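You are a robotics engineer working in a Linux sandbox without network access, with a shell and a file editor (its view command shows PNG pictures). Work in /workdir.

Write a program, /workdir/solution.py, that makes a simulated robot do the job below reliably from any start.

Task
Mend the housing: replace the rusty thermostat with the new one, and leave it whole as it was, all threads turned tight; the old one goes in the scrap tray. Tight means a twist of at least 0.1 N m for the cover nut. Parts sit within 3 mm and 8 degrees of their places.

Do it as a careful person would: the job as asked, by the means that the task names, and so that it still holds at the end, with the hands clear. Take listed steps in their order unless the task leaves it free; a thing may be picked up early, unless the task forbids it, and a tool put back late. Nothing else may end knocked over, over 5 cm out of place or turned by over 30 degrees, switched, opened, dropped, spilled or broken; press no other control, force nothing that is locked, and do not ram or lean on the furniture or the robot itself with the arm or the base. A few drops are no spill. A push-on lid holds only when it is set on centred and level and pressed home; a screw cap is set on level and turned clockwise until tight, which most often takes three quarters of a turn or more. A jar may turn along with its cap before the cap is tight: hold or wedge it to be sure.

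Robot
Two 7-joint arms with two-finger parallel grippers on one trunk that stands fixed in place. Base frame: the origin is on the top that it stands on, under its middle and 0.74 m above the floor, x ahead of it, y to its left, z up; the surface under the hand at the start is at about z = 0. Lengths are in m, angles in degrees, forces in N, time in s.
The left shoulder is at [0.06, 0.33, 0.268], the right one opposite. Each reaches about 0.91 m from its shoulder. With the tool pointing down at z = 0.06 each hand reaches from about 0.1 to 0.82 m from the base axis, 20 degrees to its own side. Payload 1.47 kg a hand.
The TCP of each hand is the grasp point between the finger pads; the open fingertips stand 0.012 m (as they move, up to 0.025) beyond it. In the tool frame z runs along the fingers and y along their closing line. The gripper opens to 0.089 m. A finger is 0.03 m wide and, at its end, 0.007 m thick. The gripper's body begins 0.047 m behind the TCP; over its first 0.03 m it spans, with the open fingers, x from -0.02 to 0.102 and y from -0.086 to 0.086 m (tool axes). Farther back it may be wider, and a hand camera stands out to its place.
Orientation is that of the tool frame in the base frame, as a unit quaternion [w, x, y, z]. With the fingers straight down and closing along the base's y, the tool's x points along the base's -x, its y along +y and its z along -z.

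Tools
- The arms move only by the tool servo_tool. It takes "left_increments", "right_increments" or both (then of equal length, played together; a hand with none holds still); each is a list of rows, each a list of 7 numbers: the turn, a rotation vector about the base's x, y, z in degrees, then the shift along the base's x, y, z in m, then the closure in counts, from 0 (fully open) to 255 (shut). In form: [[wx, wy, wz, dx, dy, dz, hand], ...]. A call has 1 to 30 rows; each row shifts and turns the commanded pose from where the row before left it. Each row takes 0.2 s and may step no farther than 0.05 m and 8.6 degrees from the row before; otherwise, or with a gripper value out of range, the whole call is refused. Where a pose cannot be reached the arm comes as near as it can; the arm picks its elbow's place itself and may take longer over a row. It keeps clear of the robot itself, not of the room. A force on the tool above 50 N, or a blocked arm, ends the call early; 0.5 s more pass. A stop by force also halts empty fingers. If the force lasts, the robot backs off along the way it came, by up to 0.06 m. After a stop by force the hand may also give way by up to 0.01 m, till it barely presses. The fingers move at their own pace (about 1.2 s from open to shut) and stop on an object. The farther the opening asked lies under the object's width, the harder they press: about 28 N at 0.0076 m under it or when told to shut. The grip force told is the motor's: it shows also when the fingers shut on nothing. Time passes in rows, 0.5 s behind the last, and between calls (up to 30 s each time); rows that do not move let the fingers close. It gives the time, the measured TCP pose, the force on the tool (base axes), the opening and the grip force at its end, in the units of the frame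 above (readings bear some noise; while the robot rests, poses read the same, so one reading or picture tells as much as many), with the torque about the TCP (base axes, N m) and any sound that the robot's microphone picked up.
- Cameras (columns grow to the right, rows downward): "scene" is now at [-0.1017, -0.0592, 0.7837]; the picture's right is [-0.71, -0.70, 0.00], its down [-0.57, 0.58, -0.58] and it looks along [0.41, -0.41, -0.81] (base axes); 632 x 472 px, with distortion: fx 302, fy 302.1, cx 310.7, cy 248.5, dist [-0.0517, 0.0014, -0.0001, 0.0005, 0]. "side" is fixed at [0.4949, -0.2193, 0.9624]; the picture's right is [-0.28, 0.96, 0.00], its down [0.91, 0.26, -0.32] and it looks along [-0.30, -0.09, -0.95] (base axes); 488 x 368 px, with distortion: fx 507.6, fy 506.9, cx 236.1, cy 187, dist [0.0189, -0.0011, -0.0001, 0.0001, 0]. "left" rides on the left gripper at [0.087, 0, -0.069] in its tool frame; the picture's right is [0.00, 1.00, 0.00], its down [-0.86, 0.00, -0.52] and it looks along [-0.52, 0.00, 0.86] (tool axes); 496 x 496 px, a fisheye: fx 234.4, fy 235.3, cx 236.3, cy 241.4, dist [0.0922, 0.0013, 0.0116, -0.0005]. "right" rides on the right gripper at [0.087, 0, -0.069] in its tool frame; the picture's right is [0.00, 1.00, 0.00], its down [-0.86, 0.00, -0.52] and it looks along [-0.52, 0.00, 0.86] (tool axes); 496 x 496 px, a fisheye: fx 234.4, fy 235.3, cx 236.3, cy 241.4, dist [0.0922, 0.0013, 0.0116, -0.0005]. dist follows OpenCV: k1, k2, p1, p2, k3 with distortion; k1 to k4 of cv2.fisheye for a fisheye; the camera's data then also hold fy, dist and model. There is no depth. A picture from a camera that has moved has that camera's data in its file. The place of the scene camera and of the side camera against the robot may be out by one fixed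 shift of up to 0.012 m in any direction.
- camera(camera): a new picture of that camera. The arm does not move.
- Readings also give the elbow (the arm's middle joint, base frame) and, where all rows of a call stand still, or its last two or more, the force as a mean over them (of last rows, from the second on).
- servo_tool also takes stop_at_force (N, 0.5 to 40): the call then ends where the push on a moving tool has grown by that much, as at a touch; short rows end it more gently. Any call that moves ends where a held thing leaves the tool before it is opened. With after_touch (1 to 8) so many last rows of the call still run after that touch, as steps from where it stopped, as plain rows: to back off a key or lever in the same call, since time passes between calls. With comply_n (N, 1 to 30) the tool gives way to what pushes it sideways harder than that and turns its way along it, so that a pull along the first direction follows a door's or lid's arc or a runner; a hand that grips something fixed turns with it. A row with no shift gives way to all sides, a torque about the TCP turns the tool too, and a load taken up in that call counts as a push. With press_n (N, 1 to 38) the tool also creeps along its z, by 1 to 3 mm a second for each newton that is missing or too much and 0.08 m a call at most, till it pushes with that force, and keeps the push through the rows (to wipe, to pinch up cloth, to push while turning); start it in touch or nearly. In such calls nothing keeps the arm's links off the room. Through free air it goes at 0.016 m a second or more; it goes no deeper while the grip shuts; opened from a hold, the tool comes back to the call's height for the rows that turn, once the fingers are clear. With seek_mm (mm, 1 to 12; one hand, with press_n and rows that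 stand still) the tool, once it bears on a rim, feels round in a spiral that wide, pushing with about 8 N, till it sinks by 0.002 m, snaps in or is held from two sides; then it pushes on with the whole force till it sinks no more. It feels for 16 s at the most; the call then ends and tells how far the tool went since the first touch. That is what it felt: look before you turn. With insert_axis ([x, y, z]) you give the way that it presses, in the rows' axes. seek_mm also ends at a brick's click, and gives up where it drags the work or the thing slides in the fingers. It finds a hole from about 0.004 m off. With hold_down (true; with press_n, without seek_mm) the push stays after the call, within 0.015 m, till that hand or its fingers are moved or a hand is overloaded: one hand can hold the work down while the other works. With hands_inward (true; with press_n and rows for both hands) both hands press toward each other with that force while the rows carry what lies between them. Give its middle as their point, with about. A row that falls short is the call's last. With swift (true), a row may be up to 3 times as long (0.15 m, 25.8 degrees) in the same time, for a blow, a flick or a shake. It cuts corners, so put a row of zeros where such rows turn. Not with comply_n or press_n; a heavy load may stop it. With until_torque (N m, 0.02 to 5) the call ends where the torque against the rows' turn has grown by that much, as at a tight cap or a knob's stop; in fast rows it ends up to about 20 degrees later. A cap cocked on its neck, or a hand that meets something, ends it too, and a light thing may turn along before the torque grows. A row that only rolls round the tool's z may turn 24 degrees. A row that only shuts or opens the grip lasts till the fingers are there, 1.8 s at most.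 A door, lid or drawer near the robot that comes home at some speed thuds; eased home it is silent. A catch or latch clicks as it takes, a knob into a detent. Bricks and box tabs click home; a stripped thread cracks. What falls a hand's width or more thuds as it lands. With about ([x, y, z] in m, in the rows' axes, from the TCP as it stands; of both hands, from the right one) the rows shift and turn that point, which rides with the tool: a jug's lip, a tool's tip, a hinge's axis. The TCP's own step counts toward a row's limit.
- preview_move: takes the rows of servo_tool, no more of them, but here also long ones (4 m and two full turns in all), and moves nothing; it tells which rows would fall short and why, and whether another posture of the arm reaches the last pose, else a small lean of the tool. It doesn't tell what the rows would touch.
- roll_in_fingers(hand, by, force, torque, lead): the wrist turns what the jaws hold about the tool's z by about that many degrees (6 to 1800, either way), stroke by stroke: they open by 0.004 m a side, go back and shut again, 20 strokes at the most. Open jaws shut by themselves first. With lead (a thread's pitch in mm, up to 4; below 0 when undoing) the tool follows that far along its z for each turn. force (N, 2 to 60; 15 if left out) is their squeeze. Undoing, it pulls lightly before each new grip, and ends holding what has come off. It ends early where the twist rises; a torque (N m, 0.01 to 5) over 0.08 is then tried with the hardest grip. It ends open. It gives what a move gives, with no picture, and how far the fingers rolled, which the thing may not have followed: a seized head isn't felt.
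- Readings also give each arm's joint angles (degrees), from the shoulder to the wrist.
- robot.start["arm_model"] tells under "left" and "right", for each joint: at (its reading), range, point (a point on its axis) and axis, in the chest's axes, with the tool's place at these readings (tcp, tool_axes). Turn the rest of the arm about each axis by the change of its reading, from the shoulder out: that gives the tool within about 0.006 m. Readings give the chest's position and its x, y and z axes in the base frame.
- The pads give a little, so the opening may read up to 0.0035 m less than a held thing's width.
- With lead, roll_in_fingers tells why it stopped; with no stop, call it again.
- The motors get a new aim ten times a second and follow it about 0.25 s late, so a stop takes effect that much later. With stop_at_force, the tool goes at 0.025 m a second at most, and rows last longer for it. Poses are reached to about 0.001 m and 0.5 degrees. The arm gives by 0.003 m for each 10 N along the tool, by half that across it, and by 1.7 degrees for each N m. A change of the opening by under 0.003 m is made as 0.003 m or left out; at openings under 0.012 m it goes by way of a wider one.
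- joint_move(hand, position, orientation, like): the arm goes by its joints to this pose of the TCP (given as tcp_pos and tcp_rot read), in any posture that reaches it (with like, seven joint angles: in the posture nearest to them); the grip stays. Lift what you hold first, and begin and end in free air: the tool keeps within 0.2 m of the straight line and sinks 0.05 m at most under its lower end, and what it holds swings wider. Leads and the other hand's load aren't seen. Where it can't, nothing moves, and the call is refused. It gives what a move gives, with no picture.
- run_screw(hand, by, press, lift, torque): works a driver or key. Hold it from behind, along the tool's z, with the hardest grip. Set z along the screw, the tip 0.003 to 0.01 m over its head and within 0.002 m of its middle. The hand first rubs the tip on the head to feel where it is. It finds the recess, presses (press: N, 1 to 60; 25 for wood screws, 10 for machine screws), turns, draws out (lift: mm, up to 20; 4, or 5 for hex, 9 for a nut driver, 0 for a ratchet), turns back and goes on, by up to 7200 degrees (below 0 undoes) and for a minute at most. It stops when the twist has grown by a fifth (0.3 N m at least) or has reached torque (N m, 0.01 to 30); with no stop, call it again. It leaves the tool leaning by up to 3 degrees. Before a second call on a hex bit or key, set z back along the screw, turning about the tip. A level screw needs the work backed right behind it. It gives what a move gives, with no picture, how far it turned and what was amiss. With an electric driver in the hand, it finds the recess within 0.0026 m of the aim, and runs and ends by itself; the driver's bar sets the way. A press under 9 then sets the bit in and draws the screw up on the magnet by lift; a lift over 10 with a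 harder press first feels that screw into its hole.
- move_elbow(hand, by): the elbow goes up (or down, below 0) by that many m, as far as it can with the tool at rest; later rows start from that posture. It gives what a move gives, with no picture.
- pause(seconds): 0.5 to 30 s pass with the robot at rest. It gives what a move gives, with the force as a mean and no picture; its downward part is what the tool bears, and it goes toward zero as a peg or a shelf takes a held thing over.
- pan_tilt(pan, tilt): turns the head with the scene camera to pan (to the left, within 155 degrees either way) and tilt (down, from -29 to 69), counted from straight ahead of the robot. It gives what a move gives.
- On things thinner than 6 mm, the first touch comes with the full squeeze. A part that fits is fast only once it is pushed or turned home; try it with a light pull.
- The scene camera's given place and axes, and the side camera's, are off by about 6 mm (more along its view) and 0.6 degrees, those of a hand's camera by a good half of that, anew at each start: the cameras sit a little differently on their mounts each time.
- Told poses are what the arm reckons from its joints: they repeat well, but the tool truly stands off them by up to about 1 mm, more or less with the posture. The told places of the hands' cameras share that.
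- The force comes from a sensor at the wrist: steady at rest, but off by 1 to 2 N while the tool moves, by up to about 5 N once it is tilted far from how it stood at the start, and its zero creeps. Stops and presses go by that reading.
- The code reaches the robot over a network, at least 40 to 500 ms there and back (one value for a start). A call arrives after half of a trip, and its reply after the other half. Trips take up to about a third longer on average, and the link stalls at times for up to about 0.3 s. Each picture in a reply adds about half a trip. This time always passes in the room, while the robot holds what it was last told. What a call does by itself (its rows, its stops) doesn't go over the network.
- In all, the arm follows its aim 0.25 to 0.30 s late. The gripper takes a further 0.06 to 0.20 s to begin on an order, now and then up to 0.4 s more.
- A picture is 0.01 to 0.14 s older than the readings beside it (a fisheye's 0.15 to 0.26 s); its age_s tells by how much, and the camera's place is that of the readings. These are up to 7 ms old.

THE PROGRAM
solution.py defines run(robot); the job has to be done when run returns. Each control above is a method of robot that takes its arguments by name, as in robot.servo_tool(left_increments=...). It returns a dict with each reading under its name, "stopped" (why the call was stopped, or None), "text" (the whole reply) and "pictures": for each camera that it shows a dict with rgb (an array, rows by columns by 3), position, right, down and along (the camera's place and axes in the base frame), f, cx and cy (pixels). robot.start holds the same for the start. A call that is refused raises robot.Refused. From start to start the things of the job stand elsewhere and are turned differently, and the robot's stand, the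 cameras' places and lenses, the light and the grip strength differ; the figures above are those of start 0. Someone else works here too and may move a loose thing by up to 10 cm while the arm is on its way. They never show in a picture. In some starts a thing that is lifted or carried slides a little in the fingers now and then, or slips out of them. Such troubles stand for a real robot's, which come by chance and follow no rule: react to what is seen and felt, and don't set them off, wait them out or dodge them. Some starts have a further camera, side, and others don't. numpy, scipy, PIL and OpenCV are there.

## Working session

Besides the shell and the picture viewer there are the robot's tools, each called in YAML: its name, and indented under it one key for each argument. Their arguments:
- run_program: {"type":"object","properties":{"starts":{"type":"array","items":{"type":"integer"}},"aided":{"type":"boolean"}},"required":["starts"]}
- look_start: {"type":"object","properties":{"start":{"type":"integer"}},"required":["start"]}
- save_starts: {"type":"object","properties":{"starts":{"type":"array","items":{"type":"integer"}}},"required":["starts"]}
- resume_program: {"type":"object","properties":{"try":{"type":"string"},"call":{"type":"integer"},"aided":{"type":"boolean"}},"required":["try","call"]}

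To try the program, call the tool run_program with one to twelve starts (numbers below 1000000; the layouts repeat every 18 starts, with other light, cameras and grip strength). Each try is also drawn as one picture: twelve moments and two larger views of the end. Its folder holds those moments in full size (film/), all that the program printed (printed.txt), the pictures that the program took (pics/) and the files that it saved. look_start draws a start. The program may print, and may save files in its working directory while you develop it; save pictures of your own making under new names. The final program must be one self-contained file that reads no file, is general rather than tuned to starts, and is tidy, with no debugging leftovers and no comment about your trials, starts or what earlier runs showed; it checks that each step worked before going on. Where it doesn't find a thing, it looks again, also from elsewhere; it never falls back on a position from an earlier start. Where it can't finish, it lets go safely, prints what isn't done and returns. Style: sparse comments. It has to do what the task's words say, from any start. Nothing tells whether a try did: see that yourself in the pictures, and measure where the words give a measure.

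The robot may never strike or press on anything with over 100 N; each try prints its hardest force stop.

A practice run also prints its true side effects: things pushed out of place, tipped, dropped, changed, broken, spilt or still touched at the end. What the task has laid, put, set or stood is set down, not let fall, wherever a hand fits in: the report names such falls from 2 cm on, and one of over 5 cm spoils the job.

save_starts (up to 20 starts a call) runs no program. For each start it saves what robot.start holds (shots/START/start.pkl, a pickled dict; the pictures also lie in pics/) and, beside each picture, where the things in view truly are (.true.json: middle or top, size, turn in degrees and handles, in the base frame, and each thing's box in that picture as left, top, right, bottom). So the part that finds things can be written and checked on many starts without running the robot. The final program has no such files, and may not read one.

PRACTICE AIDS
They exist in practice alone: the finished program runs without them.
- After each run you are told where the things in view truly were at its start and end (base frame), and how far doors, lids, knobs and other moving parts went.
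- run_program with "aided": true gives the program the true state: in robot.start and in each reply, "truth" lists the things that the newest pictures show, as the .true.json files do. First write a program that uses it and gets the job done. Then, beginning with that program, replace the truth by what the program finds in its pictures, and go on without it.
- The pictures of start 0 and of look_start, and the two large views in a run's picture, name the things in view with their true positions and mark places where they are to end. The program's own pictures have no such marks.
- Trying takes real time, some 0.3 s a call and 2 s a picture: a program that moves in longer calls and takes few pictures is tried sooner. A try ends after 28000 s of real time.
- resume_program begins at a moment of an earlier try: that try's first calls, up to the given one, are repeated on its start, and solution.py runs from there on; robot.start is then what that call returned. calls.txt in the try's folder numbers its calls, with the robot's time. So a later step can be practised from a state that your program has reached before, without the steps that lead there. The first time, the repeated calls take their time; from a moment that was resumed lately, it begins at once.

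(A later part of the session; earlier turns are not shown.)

run_program:
  starts: [280,281,282,283,284,285,286,287,288,289,290,291]

```text
start 280: the program ran to its end; ended at 966 s after 606 calls; force stops 0; side effects: none; picture: runs/036_start280/film.png
truly, at the start (base frame, m): new thermostat middle [0.085, 0.103, 0.024], turned 95.0 degrees; outlet cover middle [0.26, -0.02, 0.093], turned -90.0 degrees; cover nut middle [0.26, 0.028, 0.099], turned -90.0 degrees; cover nut middle [0.26, -0.068, 0.099], turned -90.0 degrees; rusty thermostat middle [0.26, -0.02, 0.057], turned -90.0 degrees; stat scrap top [0.154, -0.164, 0.004], turned -60.0 degrees; thermostat housing leaflet middle [0.448, -0.045, 0.133], turned -101.0 degrees; scrap tray middle [0.154, -0.164, 0.018], turned -60.0 degrees
truly, at the end (base frame, m): new thermostat middle [0.261, -0.02, 0.057], turned 90.0 degrees; outlet cover middle [0.26, -0.02, 0.093], turned -90.0 degrees; cover nut middle [0.26, 0.028, 0.099], turned 81.0 degrees; cover nut middle [0.26, -0.068, 0.099], turned 84.0 degrees; rusty thermostat middle [0.156, -0.164, 0.028], turned -30.0 degrees; stat scrap top [0.154, -0.164, 0.004], turned -60.0 degrees; blue banded camshaft middle [0.319, 0.52, 0.033], turned -90.0 degrees; red banded camshaft middle [0.383, 0.52, 0.033], turned -90.0 degrees; bearing bridge middle [0.257, 0.563, 0.009], turned 0.0 degrees; bearing bridge middle [0.207, 0.563, 0.009], turned 0.0 degrees; flange nut middle [0.257, 0.447, 0.007], turned -90.0 degrees; flange nut middle [0.207, 0.447, 0.007], turned -90.0 degrees; flange nut middle [0.257, 0.401, 0.007], turned -90.0 degrees; flange nut middle [0.207, 0.401, 0.007], turned -90.0 degrees
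The thermostat is replaced and the housing is closed tight.

start 281: the program ran to its end; ended at 950 s after 596 calls; force stops 0; side effects: none; picture: runs/036_start281/film.png
truly, at the start (base frame, m): new thermostat middle [0.106, -0.067, 0.024], turned -155.0 degrees; outlet cover middle [0.26, -0.02, 0.093], turned -90.0 degrees; cover nut middle [0.26, 0.028, 0.099], turned -90.0 degrees; cover nut middle [0.26, -0.068, 0.099], turned -90.0 degrees; rusty thermostat middle [0.26, -0.02, 0.057], turned -90.0 degrees; stat scrap top [0.227, -0.217, 0.004], turned -91.0 degrees; thermostat housing leaflet middle [0.491, 0.009, 0.133], turned -101.0 degrees; scrap tray middle [0.227, -0.217, 0.018], turned -91.0 degrees
truly, at the end (base frame, m): new thermostat middle [0.261, -0.02, 0.057], turned -89.0 degrees; outlet cover middle [0.26, -0.019, 0.093], turned -90.0 degrees; cover nut middle [0.26, 0.028, 0.099], turned 82.0 degrees; cover nut middle [0.26, -0.068, 0.099], turned 82.0 degrees; rusty thermostat middle [0.228, -0.217, 0.028], turned -62.0 degrees; stat scrap top [0.227, -0.217, 0.004], turned -91.0 degrees; blue banded camshaft middle [0.319, 0.52, 0.033], turned -90.0 degrees; red banded camshaft middle [0.383, 0.52, 0.033], turned -90.0 degrees; bearing bridge middle [0.257, 0.563, 0.009], turned 0.0 degrees; bearing bridge middle [0.207, 0.563, 0.009], turned 0.0 degrees; flange nut middle [0.207, 0.447, 0.007], turned -90.0 degrees; flange nut middle [0.207, 0.401, 0.007], turned -90.0 degrees
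The thermostat is replaced and the housing is closed tight.

start 282: the program ran to its end; ended at 989 s after 634 calls; force stops 0; side effects: none; picture: runs/036_start282/film.png
truly, at the start (base frame, m): new thermostat middle [0.181, 0.153, 0.025], turned 17.0 degrees; outlet cover middle [0.26, -0.02, 0.093], turned -90.0 degrees; cover nut middle [0.26, 0.028, 0.099], turned -90.0 degrees; cover nut middle [0.26, -0.068, 0.099], turned -90.0 degrees; rusty thermostat middle [0.26, -0.02, 0.057], turned -90.0 degrees; stat scrap top [0.238, -0.226, 0.004], turned -105.0 degrees; thermostat housing leaflet middle [0.52, -0.08, 0.133], turned -72.0 degrees; scrap tray middle [0.238, -0.226, 0.018], turned -105.0 degrees
truly, at the end (base frame, m): new thermostat middle [0.26, -0.021, 0.057], turned 90.0 degrees; outlet cover middle [0.26, -0.02, 0.093], turned -90.0 degrees; cover nut middle [0.26, 0.028, 0.099], turned 82.0 degrees; cover nut middle [0.26, -0.068, 0.099], turned 82.0 degrees; rusty thermostat middle [0.237, -0.226, 0.028], turned -46.0 degrees; stat scrap top [0.238, -0.226, 0.004], turned -105.0 degrees; blue banded camshaft middle [0.319, 0.52, 0.033], turned -90.0 degrees; red banded camshaft middle [0.383, 0.52, 0.033], turned -90.0 degrees; bearing bridge middle [0.257, 0.563, 0.009], turned 0.0 degrees; bearing bridge middle [0.207, 0.563, 0.009], turned 0.0 degrees; flange nut middle [0.257, 0.447, 0.007], turned -90.0 degrees; flange nut middle [0.257, 0.401, 0.007], turned -90.0 degrees; flange nut middle [0.207, 0.401, 0.007], turned -90.0 degrees
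Trying to put a nut back on and turn it tight: the fingers did not get hold of the nut
The thermostat is replaced and the housing is closed tight.

start 283: the program ran to its end; ended at 911 s after 566 calls; force stops 0; side effects: none; picture: runs/036_start283/film.png
truly, at the start (base frame, m): new thermostat middle [0.287, 0.098, 0.025], turned -26.0 degrees; outlet cover middle [0.26, -0.12, 0.093], turned -90.0 degrees; cover nut middle [0.26, -0.072, 0.099], turned -90.0 degrees; cover nut middle [0.26, -0.168, 0.099], turned -90.0 degrees; stat scrap top [0.27, -0.344, 0.004], turned -95.0 degrees; thermostat housing leaflet middle [0.558, -0.155, 0.133], turned -84.0 degrees; scrap tray middle [0.27, -0.344, 0.018], turned -95.0 degrees; flange nut middle [0.257, 0.301, 0.007], turned -90.0 degrees
truly, at the end (base frame, m): new thermostat middle [0.261, -0.12, 0.057], turned -90.0 degrees; outlet cover middle [0.26, -0.12, 0.093], turned -90.0 degrees; cover nut middle [0.26, -0.072, 0.099], turned 80.0 degrees; cover nut middle [0.26, -0.168, 0.099], turned 83.0 degrees; rusty thermostat middle [0.27, -0.343, 0.028], turned -95.0 degrees; stat scrap top [0.27, -0.344, 0.004], turned -95.0 degrees; blue banded camshaft middle [0.319, 0.42, 0.033], turned -90.0 degrees; red banded camshaft middle [0.383, 0.42, 0.033], turned -90.0 degrees; bearing bridge middle [0.257, 0.463, 0.009], turned 0.0 degrees; bearing bridge middle [0.207, 0.463, 0.009], turned 0.0 degrees; scrap tray middle [0.27, -0.344, 0.018], turned -95.0 degrees; flange nut middle [0.257, 0.347, 0.007], turned -90.0 degrees; flange nut middle [0.207, 0.347, 0.007], turned -90.0 degrees
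The thermostat is replaced and the housing is closed tight.

start 284: the program ran to its end; ended at 969 s after 670 calls; force stops 0; side effects: none; picture: runs/036_start284/film.png
truly, at the start (base frame, m): new thermostat middle [0.076, -0.174, 0.024], turned -43.0 degrees; outlet cover middle [0.21, -0.17, 0.093], turned -90.0 degrees; cover nut middle [0.21, -0.122, 0.099], turned -90.0 degrees; cover nut middle [0.21, -0.218, 0.099], turned -90.0 degrees; rusty thermostat middle [0.21, -0.17, 0.057], turned -90.0 degrees; stat scrap top [0.207, -0.366, 0.004], turned -121.0 degrees; thermostat housing leaflet middle [0.521, -0.216, 0.133], turned -87.0 degrees; scrap tray middle [0.207, -0.366, 0.018], turned -121.0 degrees
truly, at the end (base frame, m): new thermostat middle [0.21, -0.169, 0.057], turned -90.0 degrees; outlet cover middle [0.211, -0.17, 0.093], turned -90.0 degrees; cover nut middle [0.21, -0.122, 0.099], turned 80.0 degrees; cover nut middle [0.21, -0.218, 0.099], turned 83.0 degrees; rusty thermostat middle [0.206, -0.367, 0.028], turned -91.0 degrees; stat scrap top [0.207, -0.366, 0.004], turned -121.0 degrees; blue banded camshaft middle [0.269, 0.37, 0.033], turned -90.0 degrees; red banded camshaft middle [0.333, 0.37, 0.033], turned -90.0 degrees; bearing bridge middle [0.207, 0.413, 0.009], turned 0.0 degrees; bearing bridge middle [0.157, 0.413, 0.009], turned 0.0 degrees; scrap tray middle [0.207, -0.366, 0.018], turned -121.0 degrees
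The thermostat is replaced and the housing is closed tight.

start 285: the program ran to its end; ended at 1186 s after 648 calls; force stops 0; side effects: none; picture: runs/036_start285/film.png
truly, at the start (base frame, m): new thermostat middle [0.093, -0.097, 0.024], turned -141.0 degrees; outlet cover middle [0.21, -0.07, 0.093], turned -90.0 degrees; cover nut middle [0.21, -0.022, 0.099], turned -90.0 degrees; cover nut middle [0.21, -0.118, 0.099], turned -90.0 degrees; rusty thermostat middle [0.21, -0.07, 0.057], turned -90.0 degrees; stat scrap top [0.236, -0.244, 0.004], turned -92.0 degrees; thermostat housing leaflet middle [0.487, -0.063, 0.133], turned -75.0 degrees; scrap tray middle [0.236, -0.244, 0.018], turned -92.0 degrees
truly, at the end (base frame, m): new thermostat middle [0.209, -0.07, 0.057], turned -90.0 degrees; outlet cover middle [0.21, -0.07, 0.093], turned -90.0 degrees; cover nut middle [0.21, -0.022, 0.099], turned 79.0 degrees; cover nut middle [0.21, -0.118, 0.099], turned 85.0 degrees; rusty thermostat middle [0.238, -0.243, 0.028], turned -64.0 degrees; stat scrap top [0.236, -0.244, 0.004], turned -92.0 degrees; blue banded camshaft middle [0.269, 0.47, 0.033], turned -90.0 degrees; red banded camshaft middle [0.333, 0.47, 0.033], turned -90.0 degrees; bearing bridge middle [0.207, 0.513, 0.009], turned 0.0 degrees; bearing bridge middle [0.157, 0.513, 0.009], turned 0.0 degrees; flange nut middle [0.207, 0.397, 0.007], turned -90.0 degrees; flange nut middle [0.157, 0.397, 0.007], turned -90.0 degrees; flange nut middle [0.207, 0.351, 0.007], turned -90.0 degrees
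Trying to put the rusty thermostat in the scrap tray: stopped in row 5 (left hand): the held thing left the tool; the commanded pose is now the measured one
The thermostat is replaced and the housing is closed tight.

start 286: the program ran to its end; ended at 993 s after 589 calls; force stops 0; side effects: none; picture: runs/036_start286/film.png
truly, at the start (base frame, m): new thermostat middle [0.273, 0.091, 0.025], turned -96.0 degrees; outlet cover middle [0.26, -0.02, 0.093], turned -90.0 degrees; cover nut middle [0.26, 0.028, 0.099], turned -90.0 degrees; cover nut middle [0.26, -0.068, 0.099], turned -90.0 degrees; stat scrap top [0.134, -0.134, 0.004], turned -98.0 degrees; thermostat housing leaflet middle [0.47, 0.008, 0.133], turned -107.0 degrees; scrap tray middle [0.134, -0.134, 0.018], turned -98.0 degrees; flange nut middle [0.257, 0.401, 0.007], turned -90.0 degrees; flange nut middle [0.207, 0.401, 0.007], turned -90.0 degrees; flange nut middle [0.257, 0.447, 0.007], turned -90.0 degrees
truly, at the end (base frame, m): new thermostat middle [0.261, -0.02, 0.057], turned 90.0 degrees; outlet cover middle [0.26, -0.02, 0.093], turned -90.0 degrees; cover nut middle [0.26, 0.028, 0.099], turned 81.0 degrees; cover nut middle [0.26, -0.068, 0.099], turned 85.0 degrees; rusty thermostat middle [0.134, -0.135, 0.028], turned -36.0 degrees; stat scrap top [0.134, -0.134, 0.004], turned -98.0 degrees; blue banded camshaft middle [0.319, 0.52, 0.033], turned -90.0 degrees; red banded camshaft middle [0.383, 0.52, 0.033], turned -90.0 degrees; bearing bridge middle [0.257, 0.563, 0.009], turned 0.0 degrees; bearing bridge middle [0.207, 0.563, 0.009], turned 0.0 degrees; flange nut middle [0.257, 0.447, 0.007], turned -90.0 degrees; flange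 nut middle [0.207, 0.447, 0.007], turned -90.0 degrees; flange nut middle [0.257, 0.401, 0.007], turned -90.0 degrees; flange nut middle [0.207, 0.401, 0.007], turned -90.0 degrees
The thermostat is replaced and the housing is closed tight.

start 287: the program ran to its end; ended at 1039 s after 647 calls; force stops 0; side effects: none; picture: runs/036_start287/film.png
truly, at the start (base frame, m): new thermostat middle [0.346, 0.059, 0.024], turned -95.0 degrees; outlet cover middle [0.26, -0.02, 0.093], turned -90.0 degrees; cover nut middle [0.26, 0.028, 0.099], turned -90.0 degrees; cover nut middle [0.26, -0.068, 0.099], turned -90.0 degrees; rusty thermostat middle [0.26, -0.02, 0.057], turned -90.0 degrees; stat scrap top [0.149, -0.172, 0.004], turned -60.0 degrees; thermostat housing leaflet middle [0.529, -0.111, 0.133], turned -82.0 degrees; scrap tray middle [0.149, -0.172, 0.018], turned -60.0 degrees; flange nut middle [0.257, 0.401, 0.007], turned -90.0 degrees; flange nut middle [0.207, 0.401, 0.007], turned -90.0 degrees
truly, at the end (base frame, m): new thermostat middle [0.26, -0.02, 0.057], turned -90.0 degrees; outlet cover middle [0.26, -0.019, 0.093], turned -90.0 degrees; cover nut middle [0.26, 0.028, 0.099], turned 21.0 degrees; cover nut middle [0.26, -0.068, 0.099], turned 24.0 degrees; rusty thermostat middle [0.15, -0.17, 0.028], turned -30.0 degrees; stat scrap top [0.149, -0.172, 0.004], turned -60.0 degrees; blue banded camshaft middle [0.319, 0.52, 0.033], turned -90.0 degrees; red banded camshaft middle [0.383, 0.52, 0.033], turned -90.0 degrees; bearing bridge middle [0.257, 0.563, 0.009], turned 0.0 degrees; bearing bridge middle [0.207, 0.563, 0.009], turned 0.0 degrees; flange nut middle [0.257, 0.447, 0.007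], turned -90.0 degrees; flange nut middle [0.207, 0.447, 0.007], turned -90.0 degrees; flange nut middle [0.257, 0.401, 0.007], turned -90.0 degrees; flange nut middle [0.207, 0.401, 0.007], turned -90.0 degrees
Trying to put a nut back on and turn it tight: the nut is not where it was
The thermostat is replaced and the housing is closed tight.

start 288: the program ran to its end; ended at 941 s after 576 calls; force stops 0; side effects: none; picture: runs/036_start288/film.png
truly, at the start (base frame, m): new thermostat middle [0.278, -0.062, 0.024], turned 173.0 degrees; outlet cover middle [0.26, -0.32, 0.093], turned -90.0 degrees; cover nut middle [0.26, -0.272, 0.099], turned -90.0 degrees; cover nut middle [0.26, -0.368, 0.099], turned -90.0 degrees; stat scrap top [0.187, -0.544, 0.004], turned -98.0 degrees; thermostat housing leaflet middle [0.512, -0.252, 0.133], turned -76.0 degrees; flange nut middle [0.257, 0.101, 0.007], turned -90.0 degrees; scrap tray middle [0.187, -0.544, 0.018], turned -98.0 degrees; red banded camshaft middle [0.383, 0.22, 0.033], turned -90.0 degrees; flange nut middle [0.257, 0.147, 0.007], turned -90.0 degrees; flange nut middle [0.207, 0.101, 0.007], turned -90.0 degrees; blue banded camshaft middle [0.319, 0.22, 0.033], turned -90.0 degrees; flange nut middle [0.207, 0.147, 0.007], turned -90.0 degrees
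truly, at the end (base frame, m): new thermostat middle [0.26, -0.32, 0.057], turned 90.0 degrees; outlet cover middle [0.26, -0.32, 0.093], turned -90.0 degrees; cover nut middle [0.26, -0.272, 0.099], turned 81.0 degrees; cover nut middle [0.26, -0.368, 0.099], turned 144.0 degrees; rusty thermostat middle [0.187, -0.54, 0.028], turned -158.0 degrees; stat scrap top [0.187, -0.544, 0.004], turned -98.0 degrees; scrap tray middle [0.187, -0.544, 0.018], turned -98.0 degrees
The thermostat is replaced and the housing is closed tight.

start 289: the program ran to its end; ended at 944 s after 584 calls; force stops 0; side effects: none; picture: runs/036_start289/film.png
truly, at the start (base frame, m): new thermostat middle [0.329, 0.091, 0.025], turned 167.0 degrees; outlet cover middle [0.26, -0.02, 0.093], turned -90.0 degrees; cover nut middle [0.26, 0.028, 0.099], turned -90.0 degrees; cover nut middle [0.26, -0.068, 0.099], turned -90.0 degrees; rusty thermostat middle [0.26, -0.02, 0.057], turned -90.0 degrees; stat scrap top [0.209, -0.229, 0.004], turned -92.0 degrees; thermostat housing leaflet middle [0.497, 0.053, 0.133], turned -84.0 degrees; scrap tray middle [0.209, -0.229, 0.018], turned -92.0 degrees
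truly, at the end (base frame, m): new thermostat middle [0.261, -0.02, 0.057], turned 89.0 degrees; outlet cover middle [0.26, -0.02, 0.093], turned -90.0 degrees; cover nut middle [0.26, 0.028, 0.099], turned 82.0 degrees; cover nut middle [0.26, -0.068, 0.099], turned 82.0 degrees; rusty thermostat middle [0.208, -0.228, 0.028], turned -63.0 degrees; stat scrap top [0.209, -0.229, 0.004], turned -92.0 degrees; blue banded camshaft middle [0.319, 0.52, 0.033], turned -90.0 degrees; red banded camshaft middle [0.383, 0.52, 0.033], turned -90.0 degrees; bearing bridge middle [0.257, 0.563, 0.009], turned 0.0 degrees; bearing bridge middle [0.207, 0.563, 0.009], turned 0.0 degrees; flange nut middle [0.257, 0.447, 0.007], turned -90.0 degrees; flange nut middle [0.207, 0.447, 0.007], turned -90.0 degrees; flange nut middle [0.257, 0.401, 0.007], turned -90.0 degrees; flange nut middle [0.207, 0.401, 0.007], turned -90.0 degrees
The thermostat is replaced and the housing is closed tight.

start 290: the program ran to its end; ended at 1134 s after 728 calls; force stops 0; side effects: none; picture: runs/036_start290/film.png
truly, at the start (base frame, m): new thermostat middle [0.304, 0.069, 0.032], turned 137.0 degrees; outlet cover middle [0.26, -0.02, 0.093], turned -90.0 degrees; cover nut middle [0.26, 0.028, 0.099], turned -90.0 degrees; cover nut middle [0.26, -0.068, 0.099], turned -90.0 degrees; rusty thermostat middle [0.26, -0.02, 0.057], turned -90.0 degrees; stat scrap top [0.193, -0.219, 0.004], turned -63.0 degrees; thermostat housing leaflet middle [0.52, -0.107, 0.133], turned -70.0 degrees; scrap tray middle [0.193, -0.219, 0.018], turned -63.0 degrees
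truly, at the end (base frame, m): new thermostat middle [0.26, -0.02, 0.057], turned 90.0 degrees; outlet cover middle [0.26, -0.019, 0.093], turned -89.0 degrees; cover nut middle [0.26, 0.028, 0.099], turned 81.0 degrees; cover nut middle [0.26, -0.068, 0.099], turned 85.0 degrees; rusty thermostat middle [0.194, -0.218, 0.028], turned -63.0 degrees; stat scrap top [0.193, -0.219, 0.004], turned -63.0 degrees; blue banded camshaft middle [0.319, 0.52, 0.033], turned -90.0 degrees; red banded camshaft middle [0.383, 0.52, 0.033], turned -90.0 degrees; bearing bridge middle [0.257, 0.563, 0.009], turned 0.0 degrees; bearing bridge middle [0.207, 0.563, 0.009], turned 0.0 degrees; flange nut middle [0.257, 0.447, 0.007], turned -90.0 degrees; flange nut middle [0.207, 0.447, 0.007], turned -90.0 degrees; flange nut middle [0.257, 0.401, 0.007], turned -90.0 degrees; flange nut middle [0.207, 0.401, 0.007], turned -90.0 degrees
Trying to seat the new thermostat: the new thermostat did not come up
The thermostat is replaced and the housing is closed tight.

start 291: the program ran to its end; ended at 993 s after 581 calls; force stops 0; side effects: none; picture: runs/036_start291/film.png
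truly, at the start (base frame, m): new thermostat middle [0.16, -0.114, 0.024], turned -55.0 degrees; outlet cover middle [0.26, -0.02, 0.093], turned -90.0 degrees; cover nut middle [0.26, 0.028, 0.099], turned -90.0 degrees; cover nut middle [0.26, -0.068, 0.099], turned -90.0 degrees; rusty thermostat middle [0.26, -0.02, 0.057], turned -90.0 degrees; stat scrap top [0.316, -0.254, 0.004], turned -83.0 degrees; thermostat housing leaflet middle [0.55, 0.035, 0.133], turned -79.0 degrees; scrap tray middle [0.316, -0.254, 0.018], turned -83.0 degrees
truly, at the end (base frame, m): new thermostat middle [0.26, -0.019, 0.057], turned -90.0 degrees; outlet cover middle [0.26, -0.019, 0.093], turned -90.0 degrees; cover nut middle [0.26, 0.028, 0.099], turned 81.0 degrees; cover nut middle [0.26, -0.068, 0.099], turned 83.0 degrees; rusty thermostat middle [0.314, -0.255, 0.028], turned -83.0 degrees; stat scrap top [0.316, -0.254, 0.004], turned -83.0 degrees; blue banded camshaft middle [0.319, 0.52, 0.033], turned -90.0 degrees; red banded camshaft middle [0.383, 0.52, 0.033], turned -90.0 degrees; bearing bridge middle [0.257, 0.563, 0.009], turned 0.0 degrees; bearing bridge middle [0.207, 0.563, 0.009], turned 0.0 degrees; flange nut middle [0.257, 0.447, 0.007], turned -90.0 degrees; flange nut middle [0.207, 0.447, 0.007], turned -90.0 degrees; flange nut middle [0.257, 0.401, 0.007], turned -90.0 degrees; flange nut middle [0.207, 0.401, 0.007], turned -90.0 degrees
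The thermostat is replaced and the housing is closed tight.
```

```bash
cd /workdir && cmp solution.py tmp/solution_036.py && echo same && wc -l solution.py && python3 -m py_compile solution.py && grep -n "open(\|np.load\|pickle\|imwrite\|imread\|truth" solution.py; grep -n "#" solution.py | head -60; ls runs | tail -14
```

```text
same
1567 solution.py
852:        def is_open(end):
559:# Hand poses are kept upright: z runs up the wrist, y is the closing line, the camera sits at -x.
1277:TIGHT = 0.2  # N m
035_start276
035_start277
036_start280
036_start281
036_start282
036_start283
036_start284
036_start285
036_start286
036_start287
036_start288
036_start289
036_start290
036_start291
```

```bash
cd /workdir && for s in $(seq 280 291); do echo "== $s"; cat runs/036_start$s/printed.txt; done; ls runs/036_start285 runs/036_start285/film | head -50
```

```text
== 280
The thermostat is replaced and the housing is closed tight.
== 281
The thermostat is replaced and the housing is closed tight.
== 282
Trying to put a nut back on and turn it tight: the fingers did not get hold of the nut
The thermostat is replaced and the housing is closed tight.
== 283
The thermostat is replaced and the housing is closed tight.
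== 284
The thermostat is replaced and the housing is closed tight.
== 285
Trying to put the rusty thermostat in the scrap tray: stopped in row 5 (left hand): the held thing left the tool; the commanded pose is now the measured one
The thermostat is replaced and the housing is closed tight.
== 286
The thermostat is replaced and the housing is closed tight.
== 287
Trying to put a nut back on and turn it tight: the nut is not where it was
The thermostat is replaced and the housing is closed tight.
== 288
The thermostat is replaced and the housing is closed tight.
== 289
The thermostat is replaced and the housing is closed tight.
== 290
Trying to seat the new thermostat: the new thermostat did not come up
The thermostat is replaced and the housing is closed tight.
== 291
The thermostat is replaced and the housing is closed tight.
runs/036_start285:
calls.txt
film
film.png
pics
printed.txt
solution.py

runs/036_start285/film:
00_0s.png
01_46s.png
02_94s.png
03_137s.png
04_192s.png
05_266s.png
06_408s.png
07_567s.png
08_744s.png
09_871s.png
10_1019s.png
11_1186s.png
```

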